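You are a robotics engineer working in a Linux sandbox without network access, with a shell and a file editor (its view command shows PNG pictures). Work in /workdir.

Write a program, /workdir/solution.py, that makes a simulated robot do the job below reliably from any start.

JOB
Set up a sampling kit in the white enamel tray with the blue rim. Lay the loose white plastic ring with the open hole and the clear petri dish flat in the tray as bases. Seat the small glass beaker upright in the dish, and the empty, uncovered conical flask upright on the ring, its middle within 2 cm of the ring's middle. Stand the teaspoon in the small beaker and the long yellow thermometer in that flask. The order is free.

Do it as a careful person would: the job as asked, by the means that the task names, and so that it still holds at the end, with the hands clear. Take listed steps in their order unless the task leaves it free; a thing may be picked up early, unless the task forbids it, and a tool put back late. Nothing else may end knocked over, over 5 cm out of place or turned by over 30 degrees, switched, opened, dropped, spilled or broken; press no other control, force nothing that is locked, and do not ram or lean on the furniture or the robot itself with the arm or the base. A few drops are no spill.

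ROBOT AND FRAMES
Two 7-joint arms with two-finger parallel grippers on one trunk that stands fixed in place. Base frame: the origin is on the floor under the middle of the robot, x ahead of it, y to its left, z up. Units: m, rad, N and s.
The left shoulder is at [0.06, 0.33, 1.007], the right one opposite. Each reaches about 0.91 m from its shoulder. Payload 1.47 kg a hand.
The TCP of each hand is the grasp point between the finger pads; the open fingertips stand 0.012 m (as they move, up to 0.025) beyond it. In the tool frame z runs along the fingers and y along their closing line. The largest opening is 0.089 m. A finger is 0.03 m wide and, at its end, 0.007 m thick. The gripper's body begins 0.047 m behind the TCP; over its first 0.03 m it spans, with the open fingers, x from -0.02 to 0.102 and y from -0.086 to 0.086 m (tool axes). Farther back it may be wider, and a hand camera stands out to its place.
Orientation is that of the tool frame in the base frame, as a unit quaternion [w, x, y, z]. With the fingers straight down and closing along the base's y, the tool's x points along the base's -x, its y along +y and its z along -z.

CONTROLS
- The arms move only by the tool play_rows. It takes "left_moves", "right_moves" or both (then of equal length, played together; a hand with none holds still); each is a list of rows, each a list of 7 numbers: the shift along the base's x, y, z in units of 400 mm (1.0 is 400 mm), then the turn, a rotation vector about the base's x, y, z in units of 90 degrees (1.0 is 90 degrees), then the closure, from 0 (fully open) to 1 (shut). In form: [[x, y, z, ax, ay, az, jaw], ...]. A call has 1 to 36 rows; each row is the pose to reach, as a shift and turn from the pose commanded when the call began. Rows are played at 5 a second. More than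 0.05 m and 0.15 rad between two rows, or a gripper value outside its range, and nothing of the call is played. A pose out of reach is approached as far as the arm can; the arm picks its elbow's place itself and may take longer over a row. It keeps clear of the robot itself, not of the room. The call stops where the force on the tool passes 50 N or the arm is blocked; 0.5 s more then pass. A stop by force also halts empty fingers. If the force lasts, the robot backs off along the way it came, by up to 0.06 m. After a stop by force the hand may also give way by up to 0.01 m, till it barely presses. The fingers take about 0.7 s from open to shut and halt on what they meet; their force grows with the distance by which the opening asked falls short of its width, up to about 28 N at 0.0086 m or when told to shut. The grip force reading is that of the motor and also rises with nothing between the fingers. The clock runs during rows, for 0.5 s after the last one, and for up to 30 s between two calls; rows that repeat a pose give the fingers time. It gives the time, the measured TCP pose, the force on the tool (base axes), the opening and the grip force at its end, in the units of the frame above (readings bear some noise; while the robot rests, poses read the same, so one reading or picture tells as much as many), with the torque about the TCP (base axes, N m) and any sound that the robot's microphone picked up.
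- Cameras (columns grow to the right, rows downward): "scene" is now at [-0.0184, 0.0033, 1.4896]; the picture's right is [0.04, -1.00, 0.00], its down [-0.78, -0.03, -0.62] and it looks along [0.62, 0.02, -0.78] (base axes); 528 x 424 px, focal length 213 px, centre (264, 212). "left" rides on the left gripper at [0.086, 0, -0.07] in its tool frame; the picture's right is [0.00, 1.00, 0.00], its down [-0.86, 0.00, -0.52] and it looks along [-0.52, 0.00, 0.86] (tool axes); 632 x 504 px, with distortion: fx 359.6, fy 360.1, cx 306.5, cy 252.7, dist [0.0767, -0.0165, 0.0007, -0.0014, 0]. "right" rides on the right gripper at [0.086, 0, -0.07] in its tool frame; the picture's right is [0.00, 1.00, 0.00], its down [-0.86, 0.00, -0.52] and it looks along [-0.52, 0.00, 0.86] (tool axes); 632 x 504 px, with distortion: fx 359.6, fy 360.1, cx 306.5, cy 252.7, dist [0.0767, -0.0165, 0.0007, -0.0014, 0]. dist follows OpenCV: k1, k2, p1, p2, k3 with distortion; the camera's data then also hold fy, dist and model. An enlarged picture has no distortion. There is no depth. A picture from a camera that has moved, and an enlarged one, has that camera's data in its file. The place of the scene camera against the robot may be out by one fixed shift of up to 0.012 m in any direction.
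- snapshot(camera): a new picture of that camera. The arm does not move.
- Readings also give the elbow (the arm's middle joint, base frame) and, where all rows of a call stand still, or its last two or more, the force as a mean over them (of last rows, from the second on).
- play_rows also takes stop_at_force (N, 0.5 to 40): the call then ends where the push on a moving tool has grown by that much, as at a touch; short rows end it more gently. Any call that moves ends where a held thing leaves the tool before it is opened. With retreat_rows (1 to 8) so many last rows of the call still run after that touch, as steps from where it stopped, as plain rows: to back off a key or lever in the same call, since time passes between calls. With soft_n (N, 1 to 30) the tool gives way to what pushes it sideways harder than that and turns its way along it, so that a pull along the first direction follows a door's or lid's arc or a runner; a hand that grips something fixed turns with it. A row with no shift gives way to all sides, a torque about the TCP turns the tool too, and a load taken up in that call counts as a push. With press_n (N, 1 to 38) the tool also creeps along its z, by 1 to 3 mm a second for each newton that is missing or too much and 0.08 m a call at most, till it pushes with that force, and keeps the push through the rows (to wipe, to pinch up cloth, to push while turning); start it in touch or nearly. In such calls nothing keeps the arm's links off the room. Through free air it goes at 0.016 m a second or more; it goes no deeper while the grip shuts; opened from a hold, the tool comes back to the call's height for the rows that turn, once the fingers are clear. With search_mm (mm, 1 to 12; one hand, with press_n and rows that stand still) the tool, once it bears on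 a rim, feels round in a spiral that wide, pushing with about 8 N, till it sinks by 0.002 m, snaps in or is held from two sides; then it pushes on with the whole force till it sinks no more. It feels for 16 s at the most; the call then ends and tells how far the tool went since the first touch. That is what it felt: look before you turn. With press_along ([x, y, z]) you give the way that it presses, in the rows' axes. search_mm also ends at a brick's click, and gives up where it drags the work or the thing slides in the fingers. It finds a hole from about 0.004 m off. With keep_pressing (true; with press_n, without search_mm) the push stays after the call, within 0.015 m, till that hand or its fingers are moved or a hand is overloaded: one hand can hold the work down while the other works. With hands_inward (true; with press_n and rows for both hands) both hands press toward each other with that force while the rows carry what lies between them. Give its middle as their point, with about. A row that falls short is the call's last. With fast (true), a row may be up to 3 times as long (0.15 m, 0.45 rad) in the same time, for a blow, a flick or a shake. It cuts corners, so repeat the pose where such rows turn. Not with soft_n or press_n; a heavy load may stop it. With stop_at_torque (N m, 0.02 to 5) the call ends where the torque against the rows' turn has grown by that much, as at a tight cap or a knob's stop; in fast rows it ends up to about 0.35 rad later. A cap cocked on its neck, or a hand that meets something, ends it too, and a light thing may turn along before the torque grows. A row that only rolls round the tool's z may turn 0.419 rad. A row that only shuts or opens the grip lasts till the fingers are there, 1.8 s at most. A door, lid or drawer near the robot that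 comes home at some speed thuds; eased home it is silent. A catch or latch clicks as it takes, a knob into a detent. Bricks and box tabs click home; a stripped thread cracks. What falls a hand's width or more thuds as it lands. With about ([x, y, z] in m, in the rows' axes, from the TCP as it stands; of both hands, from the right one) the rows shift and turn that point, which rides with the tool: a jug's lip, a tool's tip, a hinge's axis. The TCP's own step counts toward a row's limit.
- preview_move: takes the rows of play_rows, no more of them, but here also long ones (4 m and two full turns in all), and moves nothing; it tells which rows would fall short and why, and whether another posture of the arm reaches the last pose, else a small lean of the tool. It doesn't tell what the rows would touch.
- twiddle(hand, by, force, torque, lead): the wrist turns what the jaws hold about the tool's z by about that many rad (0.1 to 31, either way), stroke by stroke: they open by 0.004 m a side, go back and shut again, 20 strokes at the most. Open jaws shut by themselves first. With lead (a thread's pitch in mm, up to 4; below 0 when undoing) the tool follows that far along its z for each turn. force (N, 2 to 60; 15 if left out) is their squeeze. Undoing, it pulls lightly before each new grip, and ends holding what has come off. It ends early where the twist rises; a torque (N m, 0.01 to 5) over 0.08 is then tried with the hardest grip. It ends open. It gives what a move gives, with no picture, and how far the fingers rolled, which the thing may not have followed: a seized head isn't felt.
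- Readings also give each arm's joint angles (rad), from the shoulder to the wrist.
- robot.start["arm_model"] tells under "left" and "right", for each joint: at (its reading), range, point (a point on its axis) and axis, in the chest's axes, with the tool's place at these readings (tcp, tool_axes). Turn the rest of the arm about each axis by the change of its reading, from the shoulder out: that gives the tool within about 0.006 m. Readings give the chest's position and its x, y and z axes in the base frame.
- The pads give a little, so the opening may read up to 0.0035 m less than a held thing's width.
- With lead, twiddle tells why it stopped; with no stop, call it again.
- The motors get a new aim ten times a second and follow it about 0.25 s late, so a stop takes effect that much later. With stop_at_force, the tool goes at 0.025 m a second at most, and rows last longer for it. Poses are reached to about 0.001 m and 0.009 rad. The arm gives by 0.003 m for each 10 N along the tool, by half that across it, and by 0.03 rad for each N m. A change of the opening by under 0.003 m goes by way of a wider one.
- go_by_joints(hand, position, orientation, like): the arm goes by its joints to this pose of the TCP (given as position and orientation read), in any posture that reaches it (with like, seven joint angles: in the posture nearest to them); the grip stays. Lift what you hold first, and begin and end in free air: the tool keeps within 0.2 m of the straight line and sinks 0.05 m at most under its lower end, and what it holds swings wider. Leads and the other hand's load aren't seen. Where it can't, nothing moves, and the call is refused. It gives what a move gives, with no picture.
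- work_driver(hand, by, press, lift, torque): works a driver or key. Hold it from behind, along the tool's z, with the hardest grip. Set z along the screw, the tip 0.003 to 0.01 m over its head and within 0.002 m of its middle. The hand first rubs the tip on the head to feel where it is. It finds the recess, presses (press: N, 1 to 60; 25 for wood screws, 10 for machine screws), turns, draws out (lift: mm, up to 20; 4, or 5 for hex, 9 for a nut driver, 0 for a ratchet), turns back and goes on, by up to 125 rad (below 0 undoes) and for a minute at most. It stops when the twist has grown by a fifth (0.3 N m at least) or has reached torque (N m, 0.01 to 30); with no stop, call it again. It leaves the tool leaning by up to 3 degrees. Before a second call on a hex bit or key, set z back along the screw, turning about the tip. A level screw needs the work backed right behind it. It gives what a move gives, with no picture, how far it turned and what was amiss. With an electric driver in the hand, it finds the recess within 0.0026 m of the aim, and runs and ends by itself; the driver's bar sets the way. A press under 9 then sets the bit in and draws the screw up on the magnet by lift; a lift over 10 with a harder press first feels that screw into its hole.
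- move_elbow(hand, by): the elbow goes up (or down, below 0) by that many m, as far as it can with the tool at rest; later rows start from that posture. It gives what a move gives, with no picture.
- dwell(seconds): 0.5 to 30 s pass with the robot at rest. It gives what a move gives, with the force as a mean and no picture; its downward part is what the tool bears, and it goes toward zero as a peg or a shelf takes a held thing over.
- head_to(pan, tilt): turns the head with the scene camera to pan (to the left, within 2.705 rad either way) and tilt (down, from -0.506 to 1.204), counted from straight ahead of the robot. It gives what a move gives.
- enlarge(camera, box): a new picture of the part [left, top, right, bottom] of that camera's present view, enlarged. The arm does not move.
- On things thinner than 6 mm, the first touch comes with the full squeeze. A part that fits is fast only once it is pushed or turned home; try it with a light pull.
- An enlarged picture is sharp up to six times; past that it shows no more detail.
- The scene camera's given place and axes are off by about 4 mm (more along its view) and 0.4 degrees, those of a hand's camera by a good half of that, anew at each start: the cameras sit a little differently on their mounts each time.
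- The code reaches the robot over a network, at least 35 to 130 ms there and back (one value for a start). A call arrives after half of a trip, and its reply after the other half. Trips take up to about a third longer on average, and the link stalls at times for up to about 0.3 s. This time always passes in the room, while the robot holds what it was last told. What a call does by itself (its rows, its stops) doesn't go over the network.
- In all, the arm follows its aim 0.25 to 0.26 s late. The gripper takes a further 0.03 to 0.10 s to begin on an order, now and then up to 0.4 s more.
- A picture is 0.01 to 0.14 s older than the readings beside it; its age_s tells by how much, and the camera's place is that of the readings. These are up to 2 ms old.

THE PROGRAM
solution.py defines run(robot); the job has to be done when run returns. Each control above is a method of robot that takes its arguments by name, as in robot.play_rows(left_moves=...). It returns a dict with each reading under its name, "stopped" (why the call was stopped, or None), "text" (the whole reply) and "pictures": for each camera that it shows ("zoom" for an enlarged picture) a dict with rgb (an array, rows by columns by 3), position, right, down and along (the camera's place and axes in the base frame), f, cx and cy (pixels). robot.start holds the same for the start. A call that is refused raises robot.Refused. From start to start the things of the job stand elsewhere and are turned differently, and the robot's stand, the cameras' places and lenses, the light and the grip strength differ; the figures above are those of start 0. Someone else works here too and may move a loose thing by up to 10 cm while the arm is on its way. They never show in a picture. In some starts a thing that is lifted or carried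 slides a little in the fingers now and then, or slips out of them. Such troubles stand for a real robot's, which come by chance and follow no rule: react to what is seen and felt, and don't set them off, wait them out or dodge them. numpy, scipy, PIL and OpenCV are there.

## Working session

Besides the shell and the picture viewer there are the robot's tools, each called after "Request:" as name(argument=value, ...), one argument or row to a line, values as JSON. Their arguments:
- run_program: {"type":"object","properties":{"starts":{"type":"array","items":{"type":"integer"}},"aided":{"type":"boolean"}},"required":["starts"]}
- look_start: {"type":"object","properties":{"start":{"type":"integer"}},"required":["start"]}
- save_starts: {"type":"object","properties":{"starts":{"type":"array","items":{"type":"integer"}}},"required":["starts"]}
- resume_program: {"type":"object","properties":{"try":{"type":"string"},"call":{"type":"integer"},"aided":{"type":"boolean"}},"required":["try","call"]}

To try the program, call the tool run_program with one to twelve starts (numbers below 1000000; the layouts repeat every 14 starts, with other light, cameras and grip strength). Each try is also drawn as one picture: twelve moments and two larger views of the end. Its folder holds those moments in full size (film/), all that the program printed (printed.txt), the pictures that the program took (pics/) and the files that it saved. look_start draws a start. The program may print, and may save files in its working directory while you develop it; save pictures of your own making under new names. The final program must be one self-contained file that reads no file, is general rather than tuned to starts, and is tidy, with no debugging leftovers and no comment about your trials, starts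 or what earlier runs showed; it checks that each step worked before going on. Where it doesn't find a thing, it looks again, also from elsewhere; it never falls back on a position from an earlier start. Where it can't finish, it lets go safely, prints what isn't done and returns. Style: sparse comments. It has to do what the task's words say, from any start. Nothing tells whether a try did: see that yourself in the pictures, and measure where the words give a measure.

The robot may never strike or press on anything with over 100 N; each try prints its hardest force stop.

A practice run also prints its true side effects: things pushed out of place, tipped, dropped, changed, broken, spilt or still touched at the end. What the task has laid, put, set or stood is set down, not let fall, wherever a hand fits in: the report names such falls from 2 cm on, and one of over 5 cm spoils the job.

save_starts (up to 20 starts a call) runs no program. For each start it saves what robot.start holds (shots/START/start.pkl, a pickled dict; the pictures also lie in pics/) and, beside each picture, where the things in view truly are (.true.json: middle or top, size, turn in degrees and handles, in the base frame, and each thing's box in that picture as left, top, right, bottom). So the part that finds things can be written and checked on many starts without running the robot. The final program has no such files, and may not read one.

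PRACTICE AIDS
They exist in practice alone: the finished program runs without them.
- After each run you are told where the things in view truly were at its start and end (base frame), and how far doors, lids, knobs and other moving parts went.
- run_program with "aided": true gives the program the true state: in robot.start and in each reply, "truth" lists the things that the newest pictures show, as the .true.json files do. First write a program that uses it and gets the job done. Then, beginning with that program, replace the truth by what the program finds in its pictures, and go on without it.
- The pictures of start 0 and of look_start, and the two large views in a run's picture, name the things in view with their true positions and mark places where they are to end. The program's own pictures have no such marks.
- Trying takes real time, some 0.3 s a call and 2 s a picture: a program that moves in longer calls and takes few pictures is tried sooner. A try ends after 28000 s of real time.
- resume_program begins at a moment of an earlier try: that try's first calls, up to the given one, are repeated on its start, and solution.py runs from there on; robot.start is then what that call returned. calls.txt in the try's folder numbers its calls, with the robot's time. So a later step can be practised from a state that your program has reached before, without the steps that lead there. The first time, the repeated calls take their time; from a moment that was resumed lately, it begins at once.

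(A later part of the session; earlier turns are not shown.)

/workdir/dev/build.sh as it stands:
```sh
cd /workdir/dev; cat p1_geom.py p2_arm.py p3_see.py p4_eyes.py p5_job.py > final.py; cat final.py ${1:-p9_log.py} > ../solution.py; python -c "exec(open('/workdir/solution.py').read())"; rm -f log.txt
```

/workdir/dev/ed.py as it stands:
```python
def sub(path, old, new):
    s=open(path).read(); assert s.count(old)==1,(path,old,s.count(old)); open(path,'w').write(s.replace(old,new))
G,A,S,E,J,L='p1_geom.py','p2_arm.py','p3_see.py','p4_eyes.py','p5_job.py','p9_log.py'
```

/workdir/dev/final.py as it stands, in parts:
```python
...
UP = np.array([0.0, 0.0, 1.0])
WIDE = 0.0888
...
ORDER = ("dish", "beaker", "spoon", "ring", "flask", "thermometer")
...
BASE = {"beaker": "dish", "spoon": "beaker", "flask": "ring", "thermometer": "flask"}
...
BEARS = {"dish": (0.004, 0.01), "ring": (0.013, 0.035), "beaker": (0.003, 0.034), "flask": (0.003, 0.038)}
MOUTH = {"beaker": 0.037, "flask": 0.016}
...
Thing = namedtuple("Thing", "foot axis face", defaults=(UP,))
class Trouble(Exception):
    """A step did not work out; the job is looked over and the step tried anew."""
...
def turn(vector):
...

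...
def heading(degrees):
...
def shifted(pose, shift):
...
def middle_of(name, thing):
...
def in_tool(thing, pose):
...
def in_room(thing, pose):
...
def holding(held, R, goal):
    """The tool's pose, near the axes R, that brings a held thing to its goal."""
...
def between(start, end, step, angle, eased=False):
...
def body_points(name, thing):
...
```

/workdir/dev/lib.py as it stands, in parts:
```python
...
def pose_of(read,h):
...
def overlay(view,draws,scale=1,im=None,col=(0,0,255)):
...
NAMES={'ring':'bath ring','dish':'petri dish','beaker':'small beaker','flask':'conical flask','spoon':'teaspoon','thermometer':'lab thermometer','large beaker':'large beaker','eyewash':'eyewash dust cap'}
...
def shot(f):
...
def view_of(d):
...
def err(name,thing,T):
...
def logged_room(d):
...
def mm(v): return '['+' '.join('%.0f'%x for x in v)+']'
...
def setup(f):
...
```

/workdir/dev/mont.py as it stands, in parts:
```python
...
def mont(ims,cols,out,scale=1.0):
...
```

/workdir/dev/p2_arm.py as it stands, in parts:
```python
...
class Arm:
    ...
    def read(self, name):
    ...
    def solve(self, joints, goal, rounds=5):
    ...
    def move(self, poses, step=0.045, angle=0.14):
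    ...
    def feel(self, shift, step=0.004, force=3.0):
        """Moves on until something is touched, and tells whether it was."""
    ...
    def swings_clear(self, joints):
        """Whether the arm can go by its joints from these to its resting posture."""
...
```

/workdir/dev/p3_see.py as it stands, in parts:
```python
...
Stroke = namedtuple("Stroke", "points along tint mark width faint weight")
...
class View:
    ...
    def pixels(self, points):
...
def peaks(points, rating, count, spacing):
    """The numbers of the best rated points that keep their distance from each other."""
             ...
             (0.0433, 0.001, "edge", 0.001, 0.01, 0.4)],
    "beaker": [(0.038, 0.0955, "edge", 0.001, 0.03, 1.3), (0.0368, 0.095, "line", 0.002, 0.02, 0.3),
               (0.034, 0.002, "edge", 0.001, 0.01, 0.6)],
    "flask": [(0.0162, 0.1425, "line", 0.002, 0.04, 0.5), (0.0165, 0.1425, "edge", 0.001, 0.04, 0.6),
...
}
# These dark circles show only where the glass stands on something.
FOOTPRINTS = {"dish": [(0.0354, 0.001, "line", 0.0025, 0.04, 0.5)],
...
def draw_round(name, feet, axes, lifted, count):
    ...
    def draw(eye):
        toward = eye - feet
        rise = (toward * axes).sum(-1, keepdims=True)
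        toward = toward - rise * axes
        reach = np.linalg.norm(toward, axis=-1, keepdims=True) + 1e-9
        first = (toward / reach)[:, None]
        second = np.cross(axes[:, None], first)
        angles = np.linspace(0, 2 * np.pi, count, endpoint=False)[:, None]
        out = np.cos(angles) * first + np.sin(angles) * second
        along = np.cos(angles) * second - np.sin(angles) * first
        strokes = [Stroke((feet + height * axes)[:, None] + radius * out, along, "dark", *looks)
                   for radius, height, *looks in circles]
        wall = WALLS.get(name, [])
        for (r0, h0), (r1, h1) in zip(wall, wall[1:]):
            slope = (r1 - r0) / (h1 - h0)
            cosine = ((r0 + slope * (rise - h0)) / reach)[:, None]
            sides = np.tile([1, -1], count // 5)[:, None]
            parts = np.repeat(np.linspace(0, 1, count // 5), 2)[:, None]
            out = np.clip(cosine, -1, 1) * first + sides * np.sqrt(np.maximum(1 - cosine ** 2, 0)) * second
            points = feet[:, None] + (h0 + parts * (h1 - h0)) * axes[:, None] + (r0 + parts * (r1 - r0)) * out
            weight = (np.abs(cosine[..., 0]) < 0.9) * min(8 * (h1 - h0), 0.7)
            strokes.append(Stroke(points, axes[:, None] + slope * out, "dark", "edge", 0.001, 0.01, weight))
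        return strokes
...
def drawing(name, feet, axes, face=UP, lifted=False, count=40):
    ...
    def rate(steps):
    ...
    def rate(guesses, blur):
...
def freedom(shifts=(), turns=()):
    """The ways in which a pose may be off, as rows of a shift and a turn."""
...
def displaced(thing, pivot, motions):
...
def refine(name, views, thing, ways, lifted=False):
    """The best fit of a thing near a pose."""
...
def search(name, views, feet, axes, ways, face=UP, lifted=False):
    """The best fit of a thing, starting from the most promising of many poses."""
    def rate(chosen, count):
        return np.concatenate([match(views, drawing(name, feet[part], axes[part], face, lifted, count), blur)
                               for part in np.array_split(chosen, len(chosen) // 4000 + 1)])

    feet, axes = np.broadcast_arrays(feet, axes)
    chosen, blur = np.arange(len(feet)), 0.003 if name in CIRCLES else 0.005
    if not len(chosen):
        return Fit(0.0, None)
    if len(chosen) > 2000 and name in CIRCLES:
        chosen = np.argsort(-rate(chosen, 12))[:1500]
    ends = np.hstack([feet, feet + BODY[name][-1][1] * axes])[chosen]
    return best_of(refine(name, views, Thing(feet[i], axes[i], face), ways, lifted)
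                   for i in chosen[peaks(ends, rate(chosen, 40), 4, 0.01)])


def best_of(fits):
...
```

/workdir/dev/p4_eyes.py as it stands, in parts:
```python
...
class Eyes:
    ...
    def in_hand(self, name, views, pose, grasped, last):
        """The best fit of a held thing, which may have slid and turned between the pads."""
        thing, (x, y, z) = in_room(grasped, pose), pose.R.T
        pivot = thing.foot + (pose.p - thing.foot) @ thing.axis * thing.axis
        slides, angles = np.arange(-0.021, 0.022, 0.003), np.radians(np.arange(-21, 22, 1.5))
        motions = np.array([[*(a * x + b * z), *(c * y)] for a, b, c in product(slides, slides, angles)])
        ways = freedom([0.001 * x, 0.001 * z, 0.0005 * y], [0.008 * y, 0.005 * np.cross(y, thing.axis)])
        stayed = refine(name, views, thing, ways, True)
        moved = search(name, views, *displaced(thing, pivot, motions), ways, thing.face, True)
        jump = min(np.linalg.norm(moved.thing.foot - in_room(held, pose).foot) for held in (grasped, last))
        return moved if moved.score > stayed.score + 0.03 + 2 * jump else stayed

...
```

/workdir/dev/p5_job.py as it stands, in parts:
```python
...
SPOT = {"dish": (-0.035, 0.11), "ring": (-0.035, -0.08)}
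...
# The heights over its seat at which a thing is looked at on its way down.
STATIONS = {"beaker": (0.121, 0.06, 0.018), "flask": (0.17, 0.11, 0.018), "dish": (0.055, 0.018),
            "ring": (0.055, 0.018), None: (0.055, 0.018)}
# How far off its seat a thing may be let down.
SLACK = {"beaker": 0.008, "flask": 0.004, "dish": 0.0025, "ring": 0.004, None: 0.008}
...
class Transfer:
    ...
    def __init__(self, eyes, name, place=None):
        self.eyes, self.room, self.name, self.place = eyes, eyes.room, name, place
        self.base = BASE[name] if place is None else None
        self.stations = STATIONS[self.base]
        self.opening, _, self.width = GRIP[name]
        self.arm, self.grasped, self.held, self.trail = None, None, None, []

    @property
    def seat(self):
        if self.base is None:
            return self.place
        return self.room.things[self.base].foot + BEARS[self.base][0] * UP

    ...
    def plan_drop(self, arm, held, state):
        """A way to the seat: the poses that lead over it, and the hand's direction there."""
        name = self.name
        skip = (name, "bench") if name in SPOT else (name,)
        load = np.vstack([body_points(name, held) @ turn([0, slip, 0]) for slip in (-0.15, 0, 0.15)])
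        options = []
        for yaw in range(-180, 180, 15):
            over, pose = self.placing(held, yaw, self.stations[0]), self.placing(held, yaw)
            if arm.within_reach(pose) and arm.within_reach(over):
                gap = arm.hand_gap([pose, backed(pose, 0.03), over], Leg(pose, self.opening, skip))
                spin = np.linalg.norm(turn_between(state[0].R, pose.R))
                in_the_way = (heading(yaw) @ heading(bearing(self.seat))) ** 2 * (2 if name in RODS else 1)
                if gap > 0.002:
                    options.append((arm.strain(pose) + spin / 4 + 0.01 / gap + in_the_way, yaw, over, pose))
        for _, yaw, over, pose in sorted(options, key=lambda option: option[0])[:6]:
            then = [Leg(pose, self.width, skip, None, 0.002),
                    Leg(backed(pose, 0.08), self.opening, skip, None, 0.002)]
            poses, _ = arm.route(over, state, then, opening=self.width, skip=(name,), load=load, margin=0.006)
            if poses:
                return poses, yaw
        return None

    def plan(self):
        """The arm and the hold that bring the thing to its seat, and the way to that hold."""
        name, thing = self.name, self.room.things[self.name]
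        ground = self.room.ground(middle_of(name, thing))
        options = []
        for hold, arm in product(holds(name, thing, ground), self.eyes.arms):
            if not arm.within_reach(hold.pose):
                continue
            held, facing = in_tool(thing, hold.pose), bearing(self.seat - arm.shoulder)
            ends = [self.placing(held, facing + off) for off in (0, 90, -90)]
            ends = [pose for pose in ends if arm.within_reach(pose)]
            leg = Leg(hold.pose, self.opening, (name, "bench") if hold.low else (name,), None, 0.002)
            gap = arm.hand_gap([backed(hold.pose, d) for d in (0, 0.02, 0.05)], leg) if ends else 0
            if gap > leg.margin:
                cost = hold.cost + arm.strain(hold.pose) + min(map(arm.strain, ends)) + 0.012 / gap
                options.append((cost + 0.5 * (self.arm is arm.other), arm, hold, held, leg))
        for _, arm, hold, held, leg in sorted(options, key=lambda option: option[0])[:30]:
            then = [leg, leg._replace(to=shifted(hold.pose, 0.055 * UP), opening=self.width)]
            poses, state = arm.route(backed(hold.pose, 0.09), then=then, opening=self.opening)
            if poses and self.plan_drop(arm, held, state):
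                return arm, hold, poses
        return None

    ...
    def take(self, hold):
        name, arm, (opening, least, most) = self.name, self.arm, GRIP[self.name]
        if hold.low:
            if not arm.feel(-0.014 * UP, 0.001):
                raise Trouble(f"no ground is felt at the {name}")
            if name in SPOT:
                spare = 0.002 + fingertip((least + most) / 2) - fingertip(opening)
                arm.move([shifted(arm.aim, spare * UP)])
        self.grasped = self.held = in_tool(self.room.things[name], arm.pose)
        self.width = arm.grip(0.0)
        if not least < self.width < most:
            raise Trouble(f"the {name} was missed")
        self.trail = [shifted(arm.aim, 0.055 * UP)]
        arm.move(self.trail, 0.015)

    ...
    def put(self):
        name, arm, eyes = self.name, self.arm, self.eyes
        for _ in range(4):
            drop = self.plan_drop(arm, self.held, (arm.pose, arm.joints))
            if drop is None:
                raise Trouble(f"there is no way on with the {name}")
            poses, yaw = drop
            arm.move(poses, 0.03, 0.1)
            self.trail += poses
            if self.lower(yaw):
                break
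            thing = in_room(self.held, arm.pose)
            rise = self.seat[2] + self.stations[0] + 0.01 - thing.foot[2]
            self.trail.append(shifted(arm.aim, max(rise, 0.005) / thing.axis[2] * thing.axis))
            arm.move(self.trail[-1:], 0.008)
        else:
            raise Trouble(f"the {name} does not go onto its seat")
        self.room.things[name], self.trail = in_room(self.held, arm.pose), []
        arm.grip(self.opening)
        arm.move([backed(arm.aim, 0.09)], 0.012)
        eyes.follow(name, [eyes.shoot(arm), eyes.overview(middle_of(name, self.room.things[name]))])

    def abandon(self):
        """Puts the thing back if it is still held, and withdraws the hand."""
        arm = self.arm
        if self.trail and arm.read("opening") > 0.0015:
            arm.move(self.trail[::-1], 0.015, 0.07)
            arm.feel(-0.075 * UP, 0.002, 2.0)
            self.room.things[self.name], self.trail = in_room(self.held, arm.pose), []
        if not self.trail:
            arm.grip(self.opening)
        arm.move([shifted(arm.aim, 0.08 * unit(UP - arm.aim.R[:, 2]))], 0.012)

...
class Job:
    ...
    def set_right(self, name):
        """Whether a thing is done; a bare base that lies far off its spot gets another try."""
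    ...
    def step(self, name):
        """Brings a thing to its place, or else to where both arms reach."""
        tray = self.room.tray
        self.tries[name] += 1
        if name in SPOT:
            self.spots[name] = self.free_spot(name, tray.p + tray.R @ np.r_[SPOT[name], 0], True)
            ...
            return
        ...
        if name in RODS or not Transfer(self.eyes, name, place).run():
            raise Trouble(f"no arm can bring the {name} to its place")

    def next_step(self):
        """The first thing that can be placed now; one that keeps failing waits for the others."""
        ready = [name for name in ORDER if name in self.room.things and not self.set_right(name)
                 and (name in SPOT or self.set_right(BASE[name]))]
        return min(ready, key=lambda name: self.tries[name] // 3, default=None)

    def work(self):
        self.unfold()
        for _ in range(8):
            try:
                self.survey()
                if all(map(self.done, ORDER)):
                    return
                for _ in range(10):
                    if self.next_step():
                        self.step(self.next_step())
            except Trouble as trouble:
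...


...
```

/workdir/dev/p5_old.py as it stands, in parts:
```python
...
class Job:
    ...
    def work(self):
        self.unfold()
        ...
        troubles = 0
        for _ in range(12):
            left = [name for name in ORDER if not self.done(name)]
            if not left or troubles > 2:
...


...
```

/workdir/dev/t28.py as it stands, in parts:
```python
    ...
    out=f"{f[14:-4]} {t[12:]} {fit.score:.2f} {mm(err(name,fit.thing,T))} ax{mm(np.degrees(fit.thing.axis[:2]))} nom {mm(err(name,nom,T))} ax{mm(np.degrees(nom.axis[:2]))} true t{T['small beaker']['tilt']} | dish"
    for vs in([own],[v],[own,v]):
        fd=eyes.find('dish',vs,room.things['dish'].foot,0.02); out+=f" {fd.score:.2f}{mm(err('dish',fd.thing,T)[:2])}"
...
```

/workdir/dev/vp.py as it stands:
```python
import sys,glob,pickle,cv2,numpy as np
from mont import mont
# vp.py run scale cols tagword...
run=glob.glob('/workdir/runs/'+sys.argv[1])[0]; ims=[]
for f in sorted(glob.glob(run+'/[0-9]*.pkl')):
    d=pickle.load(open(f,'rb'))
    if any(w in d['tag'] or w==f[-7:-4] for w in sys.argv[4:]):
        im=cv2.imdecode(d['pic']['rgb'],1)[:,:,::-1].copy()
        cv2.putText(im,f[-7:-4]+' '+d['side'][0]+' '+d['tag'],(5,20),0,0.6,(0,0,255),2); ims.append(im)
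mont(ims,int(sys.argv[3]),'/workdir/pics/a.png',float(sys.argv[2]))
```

```bash
cd /workdir/dev; grep -E "beaker \[|TROUBLE|plan beaker" /workdir/runs/011_start3/log.txt | sed -n '1,9p;34,62p' | sed 's/  */ /g; s/, /,/g' | cut -c1-210; python vp.py 011_start3 0.8 3 153 154 156 157 276 277
```

```text
 plan beaker left yaw -75 tilt 15 n 1 2.0s
45 120.3 l 5 [0.4185,-0.256,0.9793] F [-1.5,0.0,-0.5] open 0.0 STOP row 5 (left hand): the held thing left the tool ['beaker [0.415,-0.259,0.898] y-101 t0 z0.85']
TROUBLE a thing slipped out of the left hand
 plan beaker left yaw -75 tilt 15 n 1 1.5s
65 189.9 l 5 [0.4154,-0.2583,0.9821] F [0.0,-0.5,-0.7] open 0.0744 ['beaker [0.416,-0.259,0.954] y-101 t0 z0.906']
66 197.1 l 31 [0.5209,0.4111,0.991] F [0.3,0.3,-1.6] open 0.074 ['beaker [0.523,0.414,0.96] y-71 t4 z0.908']
69 200.8 l 1 [0.5174,0.4122,0.9899] F [-0.3,-0.8,-1.2] open 0.074 ['beaker [0.519,0.414,0.959] y-71 t3 z0.908']
72 205.4 l 1 [0.5158,0.4104,0.9905] F [-0.1,-0.2,-1.4] open 0.074 ['beaker [0.518,0.412,0.959] y-71 t3 z0.909']
73 208.0 l 10 sf [0.5153,0.4094,0.9531] F [0.0,-0.5,-1.6] open 0.074 ['beaker [0.517,0.411,0.922] y-71 t3 z0.872']
128 304.6 l 35 [0.4168,-0.2569,0.9808] F [0.4,-0.7,-0.6] open 0.074 ['beaker [0.42,-0.256,0.95] y-101 t4 z0.898']
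129 310.5 l 36 sf [0.416,-0.2577,0.9314] F [0.0,-1.1,0.1] open 0.074 STOP row 27 (left hand): touch ['beaker [0.419,-0.257,0.9] y-101 t4 z0.849']
130 311.8 l 3 [0.416,-0.2577,0.9314] F [0.1,0.6,-0.2] open 0.089 ['beaker [0.422,-0.256,0.898] y-100 t0 z0.85']
 plan beaker left yaw -75 tilt 15 n 1 1.4s
150 381.0 l 3 [0.4249,-0.2546,0.9253] F [0.6,0.3,-0.6] open 0.0742 ['beaker [0.425,-0.256,0.898] y-101 t0 z0.85']
151 382.6 l 5 [0.4229,-0.2557,0.9787] F [0.5,1.0,-0.6] open 0.0746 ['beaker [0.422,-0.259,0.931] y-101 t3 z0.88']
152 389.8 l 31 [0.5208,0.4139,0.9858] F [-0.2,0.4,-1.0] open 0.0742 ['beaker [0.535,0.39,0.945] y-73 t33 z0.881','teaspoon [0.498,0.181,0.861] y180 t5 z0.853']
155 395.0 l 10 [0.5228,0.414,0.9988] F [-0.7,0.3,-1.6] open 0.0742 ['beaker [0.53,0.398,0.953] y-70 t20 z0.894']
158 400.7 l 10 [0.5214,0.4122,0.9871] F [0.2,-0.6,-1.3] open 0.0742 ['beaker [0.535,0.39,0.946] y-73 t32 z0.882']
161 404.4 l 2 [0.5224,0.4125,0.9873] F [0.7,0.9,-0.7] open 0.0742 ['beaker [0.537,0.389,0.947] y-73 t33 z0.882']
162 406.5 l 10 sf [0.5232,0.4113,0.9636] F [0.8,-0.2,-0.3] open 0.0742 STOP row 8 (left hand): touch ['dish [0.519,0.411,0.861] y-66 t0 z0.854','beaker [0.537,0.388,0.923] y-73 t33 z0.858']
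163 408.3 l 6 [0.5228,0.4117,0.9982] F [0.9,0.9,-0.2] open 0.0742 ['beaker [0.537,0.388,0.958] y-73 t33 z0.893']
164 409.3 l 1 [0.5228,0.413,0.9872] F [-0.5,-0.2,-0.6] open 0.0742 ['beaker [0.537,0.39,0.947] y-73 t33 z0.882']
167 414.0 l 5 [0.511,0.4278,1.005] F [-0.1,-0.4,-1.3] open 0.0742 ['beaker [0.527,0.403,0.966] y-74 t36 z0.9']
170 421.0 l 18 [0.5235,0.4157,0.999] F [-0.3,-0.3,-0.9] open 0.0742 ['beaker [0.528,0.403,0.952] y-70 t15 z0.895']
173 427.5 l 15 [0.5215,0.4119,0.9838] F [-1.0,0.1,-1.6] open 0.0742 ['beaker [0.536,0.389,0.943] y-73 t32 z0.878']
174 428.5 l 2 [0.5219,0.4124,0.9949] F [0.2,0.8,-1.6] open 0.0742 ['beaker [0.536,0.39,0.954] y-73 t32 z0.889']
TROUBLE there is no way on with the beaker
175 436.5 l 36 [0.4704,0.0556,0.9829] F [0.0,0.2,-1.7] open 0.0742 ['beaker [0.477,0.029,0.942] y-89 t32 z0.878']
176 442.9 l 29 [0.4249,-0.2525,0.9801] F [0.2,4.4,-1.3] open 0.0738 ['beaker [0.422,-0.266,0.934] y-101 t16 z0.876']
177 444.7 l 36 sf [0.4238,-0.2535,0.9726] F [0.8,1.8,-1.5] open 0.074 STOP row 6 (left hand): touch ['beaker [0.42,-0.267,0.926] y-101 t15 z0.869']
178 446.1 l 3 [0.4234,-0.2548,0.9724] F [-0.9,0.9,-0.8] open 0.0891 ['beaker [0.413,-0.262,0.898] y-67 t0 z0.85']
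 plan beaker left yaw -90 tilt 15 n 1 1.3s
273 672.9 l 3 [0.4147,-0.2641,0.9263] F [0.3,-0.2,0.4] open 0.0753 ['beaker [0.415,-0.263,0.898] y-67 t1 z0.85']
274 674.5 l 5 [0.4152,-0.263,0.9814] F [0.7,-0.3,-1.3] open 0.0753 ['beaker [0.416,-0.262,0.954] y-67 t1 z0.905']
275 682.8 l 36 [0.5257,0.4102,0.9879] F [-1.1,1.1,-0.9] open 0.0741 ['beaker [0.527,0.412,0.961] y-21 t3 z0.911']
278 686.7 l 2 [0.5187,0.4102,0.9844] F [0.3,0.7,-0.3] open 0.0741 ['beaker [0.519,0.412,0.957] y-21 t2 z0.907']
282 693.2 l 10 sf [0.5199,0.4102,0.9475] F [-0.1,0.1,-0.9] open 0.0741 ['beaker [0.521,0.412,0.92] y-21 t2 z0.87']
285 696.9 l 1 [0.5219,0.4098,0.9469] F [0.5,0.0,-0.4] open 0.0741 ['beaker [0.523,0.412,0.92] y-21 t2 z0.87']
```

View /workdir/pics/a.png

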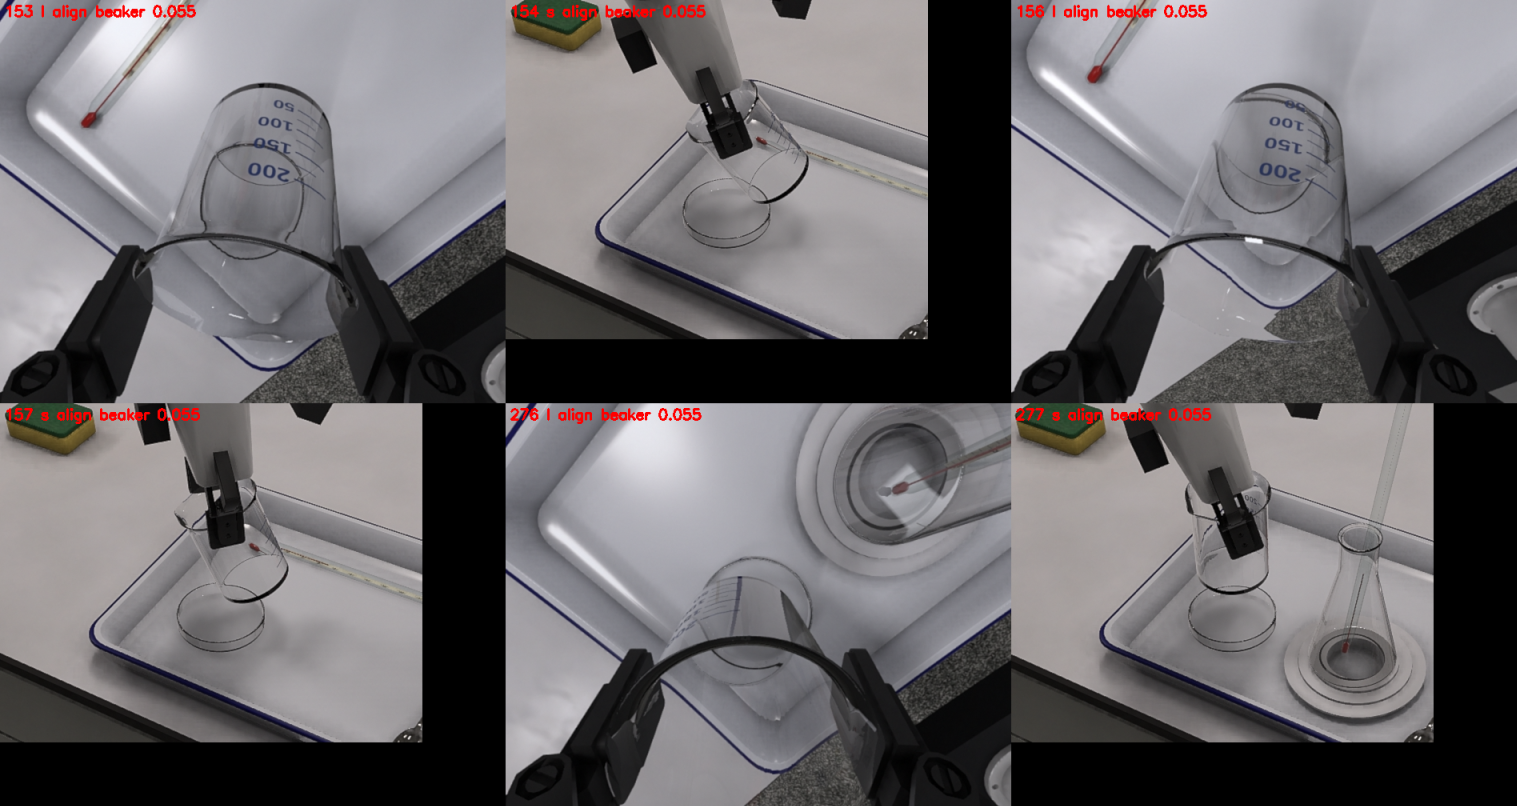

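```bash
cd /workdir/dev; export OMP_NUM_THREADS=1; cat > t24.py <<'EOF'
exec(open('lib.py').read())
ims=[]; name=sys.argv[1]
for f in sys.argv[2:]:
    d=shot('/workdir/runs/'+f+'.pkl'); v=view_of(d); room=logged_room(d); T=d['truth']; pose=pose_of(d['read'],d['arm'])
    b=in_room(Thing(*d['held']),pose); print(mm(err(name,b,T)),T[NAMES[name]]['tilt'],b.axis)
    c,dep=v.pixels(middle_of(name,b)); k=5 if d['side']=='scene' else 2
    dr=drawing(name,b.foot[None],b.axis[None],lifted=True,count=80)
    print([ '%.2f/%.2f'%((a*b).sum()/(b.sum()+1e-9),(b>0).mean()) for a,b in map(v.evidence,dr(v.eye))])
    im=overlay(v,[dr],k); im[cv2.resize(v.open,im.shape[1::-1],interpolation=0)==0,0]=150
    ims.append(cv2.getRectSubPix(im,(760,800),tuple(map(float,c*k))))
mont(ims,2,'/workdir/pics/a.png',1)
EOF
python t24.py beaker 011_start0/047 011_start0/048
```

```text
[0 -0 -1] 0 [0.0026 0.0005 1.    ]
['0.75/0.25', '0.44/0.28', '0.41/1.00', '0.67/0.88']
[0 -0 -1] 0 [0.0026 0.0005 1.    ]
['0.56/0.36', '-0.17/0.36', '0.72/0.78', '0.69/0.75']
```

View /workdir/pics/a.png

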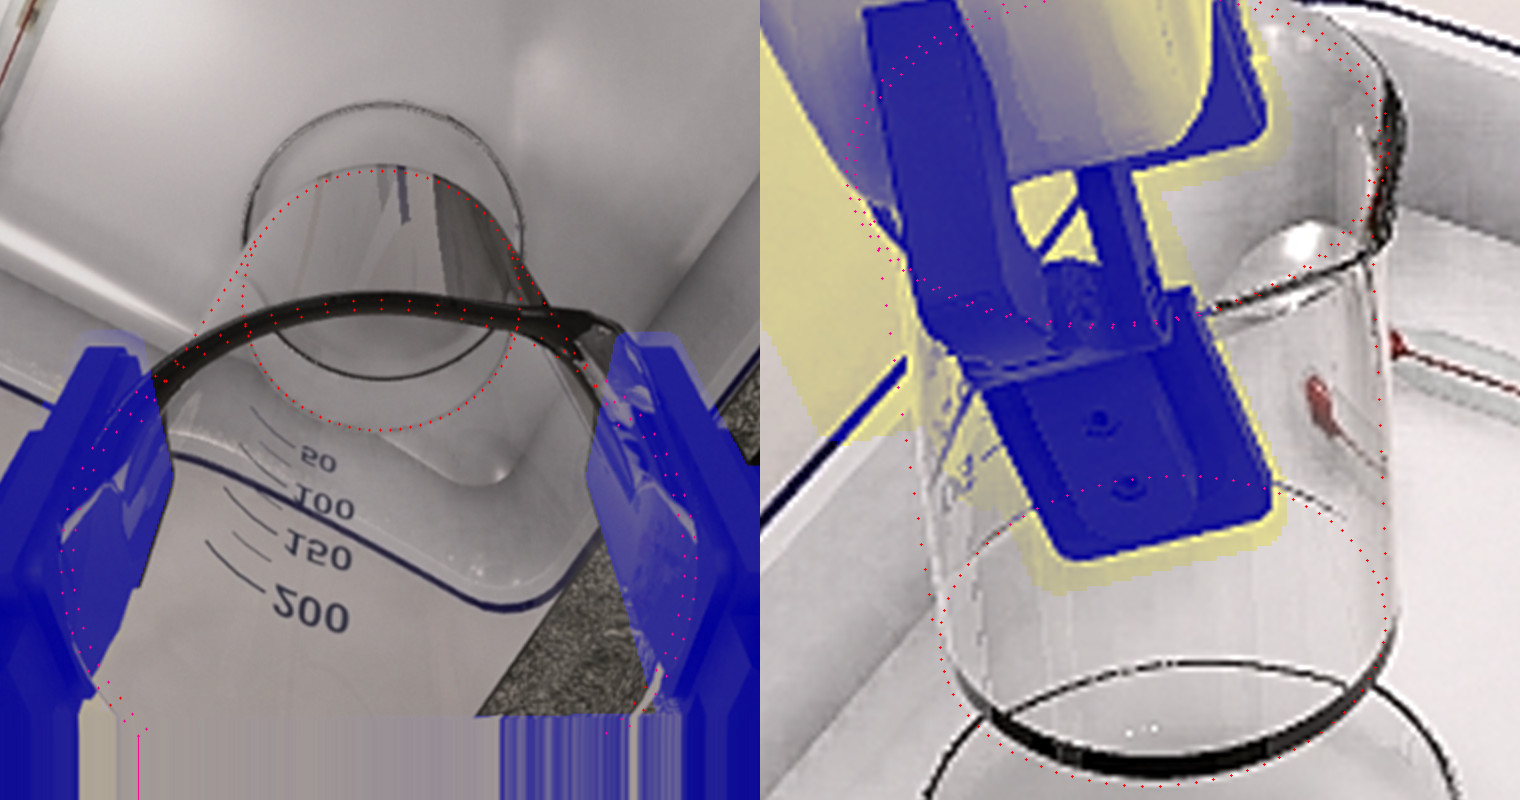

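```bash
cd /workdir/dev; export OMP_NUM_THREADS=1; python - <<'EOF'
from ed import *
sub(E,'''        slides, angles = np.arange(-0.021, 0.022, 0.003), np.radians(np.arange(-21, 22, 1.5))
        motions = np.array([[*(a * x + b * z), *(c * y)] for a, b, c in product(slides, slides, angles)])
        ways = freedom([0.001 * x, 0.001 * z, 0.0005 * y], [0.008 * y, 0.005 * np.cross(y, thing.axis)])
        stayed = refine(name, views, thing, ways, True)
''','''        slides, angles = np.arange(-0.027, 0.028, 0.003), np.radians(np.arange(-36, 37, 1.5))
        motions = np.array([[*(a * x + b * z), *(c * y)] for a, b, c in product(slides, slides, angles)])
        sideways, few = np.cross(y, thing.axis), np.radians([-4, -2, 0, 2, 4])
        nods = np.array([[0, 0, 0, *(a * y + b * sideways)] for a, b in product(few, few)])
        ways = freedom([0.001 * x, 0.001 * z, 0.0005 * y], [0.008 * y, 0.008 * sideways])
        stayed = search(name, views, *displaced(thing, pivot, nods), ways, thing.face, True)
''')
sub(S,'''    return best_of(refine(name, views, Thing(feet[i], axes[i], face), ways, lifted)
                   for i in chosen[peaks(ends, rate(chosen, 40), 4, 0.01)])''','''    spacing = 0.01 if len(chosen) > 100 else 0.003
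    return best_of(refine(name, views, Thing(feet[i], axes[i], face), ways, lifted)
                   for i in chosen[peaks(ends, rate(chosen, 40), 4, spacing)])''')
sub(S,'''        strokes = [Stroke((feet + height * axes)[:, None] + radius * out, along, "dark", *looks)
                   for radius, height, *looks in circles]
''','''        near = np.cos(angles[:, 0]) > -0.1
        strokes = [Stroke((feet + height * axes)[:, None] + radius * out, along, "dark", *looks)
                   for radius, height, *looks in circles]
        strokes += [Stroke((feet + height * axes)[:, None] + radius * out[:, near], along[:, near], "dark", *looks)
                    for radius, height, *looks in NEAR_HALVES.get(name, [])]
''')
sub(S,'''(0.0368, 0.095, "line", 0.002, 0.02, 0.3),
               (0.034, 0.002, "edge", 0.001, 0.01, 0.6)],''','''(0.0368, 0.095, "line", 0.002, 0.02, 0.3)],''')
sub(S,'''# These dark circles''','''NEAR_HALVES = {"beaker": [(0.035, 0.004, "edge", 0.001, 0.01, 0.7)]}
# These dark circles''')
EOF
sed -i 's/for vs in(\[own\],\[v\],\[own,v\]):/for vs in():/' t28.py
python t28.py '01[01]_start[02]' > /tmp/a & python t28.py '01[01]_start3'; wait; cat /tmp/a
```

```text
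010_start3/048  0.055 0.52 [0 0 -1] ax[-3 -1] nom [0 1 -1] ax[-0 0] true t2 | dish
010_start3/051  0.055 0.51 [1 0 -2] ax[-0 -0] nom [0 1 -1] ax[2 1] true t1 | dish
010_start3/054  0.055 0.51 [1 0 -1] ax[-1 0] nom [-0 1 -0] ax[2 1] true t1 | dish
010_start3/059  0.055 0.51 [1 0 -1] ax[-1 -0] nom [1 1 -1] ax[2 1] true t1 | dish
011_start3/068  0.055 0.58 [1 0 -0] ax[-4 -2] nom [-2 -2 3] ax[0 0] true t4 | dish
011_start3/071  0.055 0.58 [1 -0 -0] ax[-2 -1] nom [-2 -2 3] ax[1 1] true t3 | dish
011_start3/075  0.018 0.60 [0 -1 1] ax[-2 -1] nom [-3 -3 3] ax[1 1] true t3 | dish
011_start3/078  0.018 0.60 [0 1 0] ax[-1 -1] nom [-2 -2 3] ax[2 2] true t2 | dish
011_start3/154  0.055 0.43 [5 4 -1] ax[-18 22] nom [-14 22 14] ax[-0 -0] true t33 | dish
011_start3/157  0.055 0.43 [3 2 1] ax[-12 13] nom [-12 20 19] ax[9 -9] true t20 | dish
011_start3/160  0.055 0.44 [3 4 0] ax[-18 21] nom [-15 22 14] ax[0 -1] true t32 | dish
011_start3/166  0.055 0.45 [2 1 -0] ax[-19 23] nom [-15 21 13] ax[-1 -0] true t33 | dish
011_start3/277  0.055 0.58 [-0 -0 0] ax[-1 -1] nom [-3 -1 -1] ax[0 -0] true t3 | dish
011_start3/280  0.055 0.60 [-0 -0 -0] ax[-2 -1] nom [-3 -1 -2] ax[0 0] true t2 | dish
011_start3/284  0.018 0.61 [0 -0 1] ax[-3 -2] nom [-2 -1 -1] ax[0 0] true t2 | dish
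010_start0/048  0.055 0.53 [1 -0 -1] ax[-1 -0] nom [-1 1 0] ax[0 0] true t0 | dish
010_start0/052  0.018 0.54 [-0 -1 -1] ax[-2 -1] nom [-1 -0 1] ax[-1 -0] true t1 | dish
010_start2/048  0.055 0.51 [1 -0 2] ax[0 -1] nom [1 1 -0] ax[0 -0] true t1 | dish
010_start2/052  0.018 0.50 [1 1 -4] ax[0 1] nom [1 1 -1] ax[-1 0] true t1 | dish
011_start0/048  0.055 0.54 [1 -2 -0] ax[-0 -1] nom [0 -0 -1] ax[0 0] true t0 | dish
011_start0/052  0.018 0.53 [1 -1 -1] ax[-0 -1] nom [-0 0 -0] ax[0 -1] true t1 | dish
011_start2/048  0.055 0.50 [1 -1 1] ax[0 -2] nom [-0 1 0] ax[0 -0] true t0 | dish
011_start2/051  0.055 0.51 [0 -1 1] ax[-1 2] nom [-1 1 1] ax[0 2] true t1 | dish
011_start2/055  0.018 0.50 [1 -1 2] ax[-0 -1] nom [-0 1 1] ax[0 0] true t0 | dish
```

```bash
cd /workdir/dev; export OMP_NUM_THREADS=1; python - <<'EOF'
from ed import *
sub(J,'''STATIONS = {"beaker": (0.121, 0.06, 0.018), "flask": (0.17, 0.11, 0.018), "dish": (0.055, 0.018),
            "ring": (0.055, 0.018), None: (0.055, 0.018)}
''','''STATIONS = {"dish": (0.055, 0.018), "beaker": (0.075, 0.018), "spoon": (0.121, 0.06, 0.018),
            "ring": (0.055, 0.018), "flask": (0.075, 0.018), "thermometer": (0.17, 0.11, 0.018)}
''')
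sub(J,'''        self.stations = STATIONS[self.base]
''','''        self.stations, self.lift = STATIONS[name], (0.08 if name in MOUTH else 0.055) * UP
''')
sub(J,'''        self.arm, self.grasped, self.held, self.trail = None, None, None, []
''','''        self.arm, self.origin, self.grasped, self.held = None, None, None, None
        self.trail, self.aside = [], np.zeros(3)
''')
sub(J,'return self.room.things[self.base].foot + BEARS[self.base][0] * UP','return self.room.things[self.base].foot + BEARS[self.base][0] * UP + self.aside')
sub(J,'''        load = np.vstack([body_points(name, held) @ turn([0, slip, 0]) for slip in (-0.15, 0, 0.15)])
''','''        load = np.vstack([body_points(name, held) @ turn([0, slip, 0]) for slip in (-0.15, 0, 0.15)])
        if name in MOUTH:
            load = np.vstack([load, load - 0.024 * held.axis])
''')
sub(J,'shifted(hold.pose, 0.055 * UP)','shifted(hold.pose, self.lift)')
sub(J,'''        self.grasped = self.held = in_tool(self.room.things[name], arm.pose)
''','''        self.origin = self.room.things[name]
        self.grasped = self.held = in_tool(self.origin, arm.pose)
''')
sub(J,'[shifted(arm.aim, 0.055 * UP)]','[shifted(arm.aim, self.lift)]')
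sub(J,'''        for _ in range(4):
            drop =''','''        for aside in (0, 0, *(0.004 * heading(45 + 90 * k) for k in (0, 2, 1, 3))):
            self.aside = aside
            drop =''')
sub(J,'''            arm.move(self.trail[::-1], 0.015, 0.07)
            arm.feel(-0.075 * UP, 0.002, 2.0)
''','''            over = holding(self.held, self.trail[0].R, self.origin._replace(foot=self.origin.foot + self.lift))
            arm.move(self.trail[:0:-1] + [over], 0.015, 0.07)
            arm.feel(-1.4 * self.lift, 0.002, 2.0)
''')
sub(J,'self.tries[name] // 3','self.tries[name] // 5')
sub(J,'for _ in range(8):\n            try:','for _ in range(12):\n            try:')
sub(J,'''            raise Trouble(f"no arm can bring''','''            self.tries[name] += 2
            raise Trouble(f"no arm can bring''')
sub(J,''' and (name in SPOT or self.set_right(BASE[name]))]''',''' and (name in SPOT or self.set_right(BASE[name])) and self.tries[name] < 10]''') if 0 else None
sub(J,'''                 and (name in SPOT or self.set_right(BASE[name]))]''','''                 and (name in SPOT or self.set_right(BASE[name])) and self.tries[name] < 10]''')
sub(J,'''                if all(map(self.done, ORDER)):
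                    return
''','''                if all(map(self.done, ORDER)):
                    return
                if not self.next_step() and all(name in self.room.things for name in ORDER):
                    break
''')
EOF
cat > t23.py <<'EOF'
exec(open('lib.py').read())
job,d=setup('011_start1/037'); arm=job.arms[0]; arm.jaw=1-0.026/WIDE
print(arm.swings_clear(arm.joints))
j=arm.joints
for p in between(arm.pose,arm.home,0.02,0.09):
    j,piv=arm.solve(j,p); print(j.round(2),piv is not None and piv[3].round(2))
EOF
python t23.py; sh build.sh
```

```text
True
[-1.89 -0.02  1.54  1.99  0.2   1.11 -1.41] [0.11 0.34 1.3 ]
[-1.76 -0.27  1.28  2.    0.47  1.19 -1.55] [0.12 0.28 1.29]
[-1.69 -0.35  1.15  2.02  0.55  1.24 -1.54] [0.12 0.26 1.29]
[-1.64 -0.42  1.05  2.04  0.6   1.29 -1.53] [0.11 0.24 1.28]
[-1.62 -0.48  0.97  2.05  0.64  1.33 -1.5 ] [0.11 0.22 1.28]
[-1.6  -0.54  0.9   2.05  0.67  1.37 -1.46] [0.1  0.21 1.28]
[-1.59 -0.58  0.84  2.06  0.7   1.41 -1.42] [0.1  0.2  1.27]
[-1.58 -0.63  0.78  2.06  0.71  1.45 -1.38] [0.1  0.19 1.27]
[-1.58 -0.66  0.73  2.06  0.73  1.49 -1.33] [0.1  0.18 1.26]
[-1.59 -0.7   0.68  2.05  0.74  1.52 -1.29] [0.1  0.17 1.26]
[-1.59 -0.73  0.63  2.04  0.74  1.56 -1.23] [0.09 0.17 1.25]
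[-1.6  -0.75  0.59  2.03  0.74  1.59 -1.18] [0.09 0.16 1.25]
[-1.62 -0.77  0.55  2.01  0.75  1.62 -1.13] [0.1  0.16 1.25]
[-1.63 -0.79  0.51  1.99  0.74  1.65 -1.07] [0.1  0.16 1.25]
[-1.65 -0.8   0.47  1.97  0.74  1.68 -1.01] [0.1  0.15 1.24]
```

Request:
run_program(
  starts=[1,3,4,5,6,7,8,9],
  aided=true,
)

```text
start 1: the program ran to its end; ended at 567 s after 186 calls; force stops 0; side effects: none; picture: runs/012_start1/film.png
truly, at the start (base frame, m): bath ring middle [0.429, -0.065, 0.856], turned 177.0 degrees; enamel tray top [0.551, 0.315, 0.853], turned 180.0 degrees; petri dish middle [0.584, -0.184, 0.857], turned 76.0 degrees; small beaker middle [0.414, -0.233, 0.898], turned 179.0 degrees; conical flask middle [0.705, -0.233, 0.922], turned -164.0 degrees; teaspoon middle [0.498, 0.195, 0.861], turned 180.0 degrees; lab thermometer middle [0.64, 0.32, 0.859], turned -90.0 degrees
truly, at the end (base frame, m): bath ring middle [0.52, 0.235, 0.86], turned 176.0 degrees; enamel tray top [0.551, 0.315, 0.853], turned 180.0 degrees; petri dish middle [0.515, 0.425, 0.861], turned 18.0 degrees; small beaker middle [0.516, 0.427, 0.906], turned -151.0 degrees; conical flask middle [0.523, 0.239, 0.939], turned -59.0 degrees; lab thermometer middle [0.526, 0.229, 1.02], turned -66.0 degrees; paper cover middle [0.454, -0.604, 1.013], turned -177.0 degrees; paper cover middle [0.574, -0.525, 1.009], turned -157.0 degrees; paper cover middle [0.571, -0.655, 1.009], turned -156.0 degrees; large wort flask middle [0.454, -0.604, 0.938], turned -177.0 degrees; large water flask middle [0.574, -0.525, 0.938], turned -157.0 degrees; paper cover middle [0.677, -0.525, 0.98], turned -177.0 degrees; paper cover middle [0.572, -0.77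, 1.01], turned -177.0 degrees; large water flask middle [0.571, -0.655, 0.938], turned -156.0 degrees; enamel tray middle [0.551, 0.315, 0.868], turned 180.0 degrees; small water flask middle [0.677, -0.525, 0.921], turned -177.0 degrees
truly, parts that move: eyewash dust cap turns from 0 (shut) to 110 (open) degrees: -0 at the start, -0 to -0 on the way, -0 at the end; eyewash lever turns from 0 (shut) to 16 (open) degrees: 0 at the start, 0 to 0 on the way, 0 at the end; tools drawer slides from 0 (shut) to 360 (open) mm: 0 at the start, 0 to 0 on the way, 0 at the end; first bench drawer slides from 0 (shut) to 360 (open) mm: 68 at the start, 68 to 68 on the way, 68 at the end; gooseneck tap knob turns from 0 (shut) to 120 (open) degrees: 0 at the start, 0 to 0 on the way, 0 at the end
calls 186 cpu 203

start 3: the program ran to its end; ended at 1496 s after 449 calls; force stops 0; side effects: none; picture: runs/012_start3/film.png
truly, at the start (base frame, m): bath ring middle [0.56, -0.168, 0.856], turned 85.0 degrees; enamel tray top [0.551, 0.3, 0.853], turned 180.0 degrees; petri dish middle [0.642, 0.025, 0.857], turned -67.0 degrees; small beaker middle [0.417, -0.256, 0.898], turned -104.0 degrees; conical flask middle [0.745, -0.205, 0.922], turned 108.0 degrees; teaspoon middle [0.498, 0.18, 0.861], turned 180.0 degrees; lab thermometer middle [0.64, 0.305, 0.859], turned -90.0 degrees; enamel tray middle [0.551, 0.3, 0.868], turned 180.0 degrees
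truly, at the end (base frame, m): bath ring middle [0.539, 0.206, 0.86], turned 59.0 degrees; enamel tray top [0.551, 0.3, 0.853], turned 180.0 degrees; petri dish middle [0.517, 0.41, 0.861], turned -71.0 degrees; small beaker middle [0.519, 0.411, 0.906], turned -71.0 degrees; conical flask middle [0.541, 0.208, 0.939], turned -145.0 degrees; teaspoon middle [0.53, 0.298, 0.861], turned 172.0 degrees; lab thermometer middle [0.544, 0.198, 1.02], turned -55.0 degrees; paper cover middle [0.454, -0.604, 1.013], turned -177.0 degrees; paper cover middle [0.574, -0.525, 1.009], turned -157.0 degrees; paper cover middle [0.571, -0.655, 1.009], turned -156.0 degrees; large wort flask middle [0.454, -0.604, 0.938], turned -177.0 degrees; large water flask middle [0.574, -0.525, 0.938], turned -157.0 degrees; paper cover middle [0.677, -0.525, 0.98], turned -177.0 degrees; paper cover middle [0.572, -0.77, 1.01], turned -177.0 degrees; large water flask middle [0.571, -0.655, 0.938], turned -156.0 degrees; small water flask middle [0.677, -0.525, 0.921], turned -177.0 degrees
truly, parts that move: eyewash dust cap turns from 0 (shut) to 110 (open) degrees: -0 at the start, -0 to -0 on the way, -0 at the end; eyewash lever turns from 0 (shut) to 16 (open) degrees: 0 at the start, 0 to 0 on the way, 0 at the end; right tap knob turns from 0 (shut) to 120 (open) degrees: 0 at the start, 0 to 0 on the way, 0 at the end; tools drawer slides from 0 (shut) to 360 (open) mm: 0 at the start, 0 to 0 on the way, 0 at the end; first bench drawer slides from 0 (shut) to 360 (open) mm: 68 at the start, 68 to 68 on the way, 68 at the end; soap pump slides from 0 (shut) to 13 (open) mm: -0 at the start, -0 to -0 on the way, -0 at the end; gooseneck tap knob turns from 0 (shut) to 120 (open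) degrees: 0 at the start, 0 to 0 on the way, 0 at the end
Looking again: a thing slipped out of the left hand
Looking again: a thing slipped out of the left hand
Looking again: a thing slipped out of the left hand
Looking again: the spoon does not stay put
Looking again: the spoon does not stay put
Looking again: the spoon does not stay put
Looking again: a thing slipped out of the left hand
Looking again: the spoon was missed
Looking again: no arm can bring the spoon to its place
Looking again: no arm can bring the spoon to its place
Not done: spoon
calls 449 cpu 625

start 4: the simulator could not run this start; take another

start 5: the simulator could not run this start; take another

start 6: the program ran to its end; ended at 555 s after 191 calls; force stops 0; side effects: none; picture: runs/012_start6/film.png
truly, at the start (base frame, m): bath ring middle [0.44, 0.046, 0.856], turned -180.0 degrees; enamel tray top [0.501, 0.321, 0.853], turned -180.0 degrees; petri dish middle [0.672, 0.004, 0.857], turned -12.0 degrees; small beaker middle [0.443, -0.164, 0.898], turned 71.0 degrees; conical flask middle [0.64, -0.157, 0.922], turned -74.0 degrees; teaspoon middle [0.448, 0.201, 0.861], turned -180.0 degrees; lab thermometer middle [0.59, 0.326, 0.859], turned -90.0 degrees
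truly, at the end (base frame, m): bath ring middle [0.47, 0.24, 0.86], turned -180.0 degrees; enamel tray top [0.501, 0.321, 0.853], turned -180.0 degrees; petri dish middle [0.465, 0.43, 0.861], turned 17.0 degrees; small beaker middle [0.467, 0.431, 0.906], turned 101.0 degrees; conical flask middle [0.475, 0.244, 0.939], turned 13.0 degrees; teaspoon middle [0.471, 0.423, 0.922], turned 125.0 degrees; lab thermometer middle [0.478, 0.233, 1.019], turned -79.0 degrees; paper cover middle [0.405, -0.504, 1.013], turned -177.0 degrees; paper cover middle [0.521, -0.555, 1.009], turned -155.0 degrees; paper cover middle [0.524, -0.425, 1.009], turned -157.0 degrees; paper cover middle [0.522, -0.67, 1.01], turned -177.0 degrees; large wort flask middle [0.405, -0.504, 0.938], turned -177.0 degrees; large water flask middle [0.521, -0.555, 0.938], turned -155.0 degrees; large water flask middle [0.524, -0.425, 0.938], turned -157.0 degrees; paper cover middle [0.627, -0.425, 0.98], turned -177.0 degrees; large wort flask middle [0.522, -0.67, 0.938], turned -177.0 degrees
truly, parts that move: eyewash dust cap turns from 0 (shut) to 110 (open) degrees: -0 at the start, -0 to -0 on the way, -0 at the end; eyewash lever turns from 0 (shut) to 16 (open) degrees: 0 at the start, 0 to 0 on the way, 0 at the end; soap pump slides from 0 (shut) to 13 (open) mm: -0 at the start, -0 to -0 on the way, -0 at the end; tools drawer slides from 0 (shut) to 360 (open) mm: 0 at the start, 0 to 0 on the way, 0 at the end; first bench drawer slides from 0 (shut) to 360 (open) mm: 68 at the start, 68 to 68 on the way, 68 at the end; gooseneck tap knob turns from 0 (shut) to 120 (open) degrees: 0 at the start, 0 to 0 on the way, 0 at the end; right tap knob turns from 0 (shut) to 120 (open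) degrees: 0 at the start, 0 to 0 on the way, 0 at the end
calls 191 cpu 205

start 7: the simulator could not run this start; take another

start 8: the simulator could not run this start; take another

start 9: the simulator could not run this start; take another
```

```bash
ls /workdir/runs | grep 012; for s in 4 5 7 8 9; do ls /workdir/runs/012_start$s 2>/dev/null | wc -l; tail -2 /workdir/runs/012_start$s/log.txt 2>/dev/null | cut -c1-200; done; free -m; df -h /workdir | tail -1; du -sh /workdir/runs; ps aux --sort=-rss | head -5 | cut -c1-200
```

```text
012_start1
012_start3
012_start4
012_start5
012_start6
012_start7
012_start8
012_start9
8
    find thermometer 0.50 [0.56  0.17  0.859] lean 90 err [2, 0, 0] 1.5s
    settle thermometer True stayed 0.00 err [2, 0, 0] 0.0s
10
20 76.1  l 3  [0.5704, -0.072, 0.88] F [-0.9, 0.4, -0.8] open 0.0053   ['dish [0.609, -0.061, 0.857] y180 t0 z0.85']
21 77.7  l 5  [0.57, -0.0724, 0.9351] F [0.8, 0.3, 0.1] open 0.0053   ['dish [0.609, -0.062, 0.912] y180 t0 z0.905']
10
17 74.0  l 10  [0.5792, -0.0983, 0.9947] F [0.2, 0.0, 0.2] open 0.0255   
18 74.0 snapshot left again dish | 
10
19 72.9  l 1  [0.5203, -0.0359, 0.8812] F [-0.7, 0.6, 0.1] open 0.0259   
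20 74.3  l 3  [0.5204, -0.0358, 0.8811] F [0.3, -0.5, 0.0] open 0.0067   
8
    find thermometer 0.45 [0.64  0.299 0.859] lean 90 err [0, 2, 0] 1.6s
    settle thermometer True stayed 0.00 err [0, 2, 0] 0.0s
               total        used        free      shared  buff/cache   available
Mem:            3987         377        3503          13         339        3609
Swap:              0           0           0
/dev/vda        252G  3.0G   79G   4% /
1.6G	/workdir/runs
USER       PID %CPU %MEM    VSZ   RSS TTY      STAT START   TIME COMMAND
root         1  0.6  0.3  67136 12792 ?        S<Ll 15:47   1:50 /process_api --firecracker-init --addr 0.0.0.0:2024 --max-ws-buffer-size 32768 --block-local-connections --log-vsock-port 5002 --contro
agent    10287  0.0  0.1   7112  4232 ?        R    20:47   0:00 ps aux --sort=-rss
agent    10257  0.0  0.0   6076  3360 ?        S    20:47   0:00 bash /dev/fd/3
```

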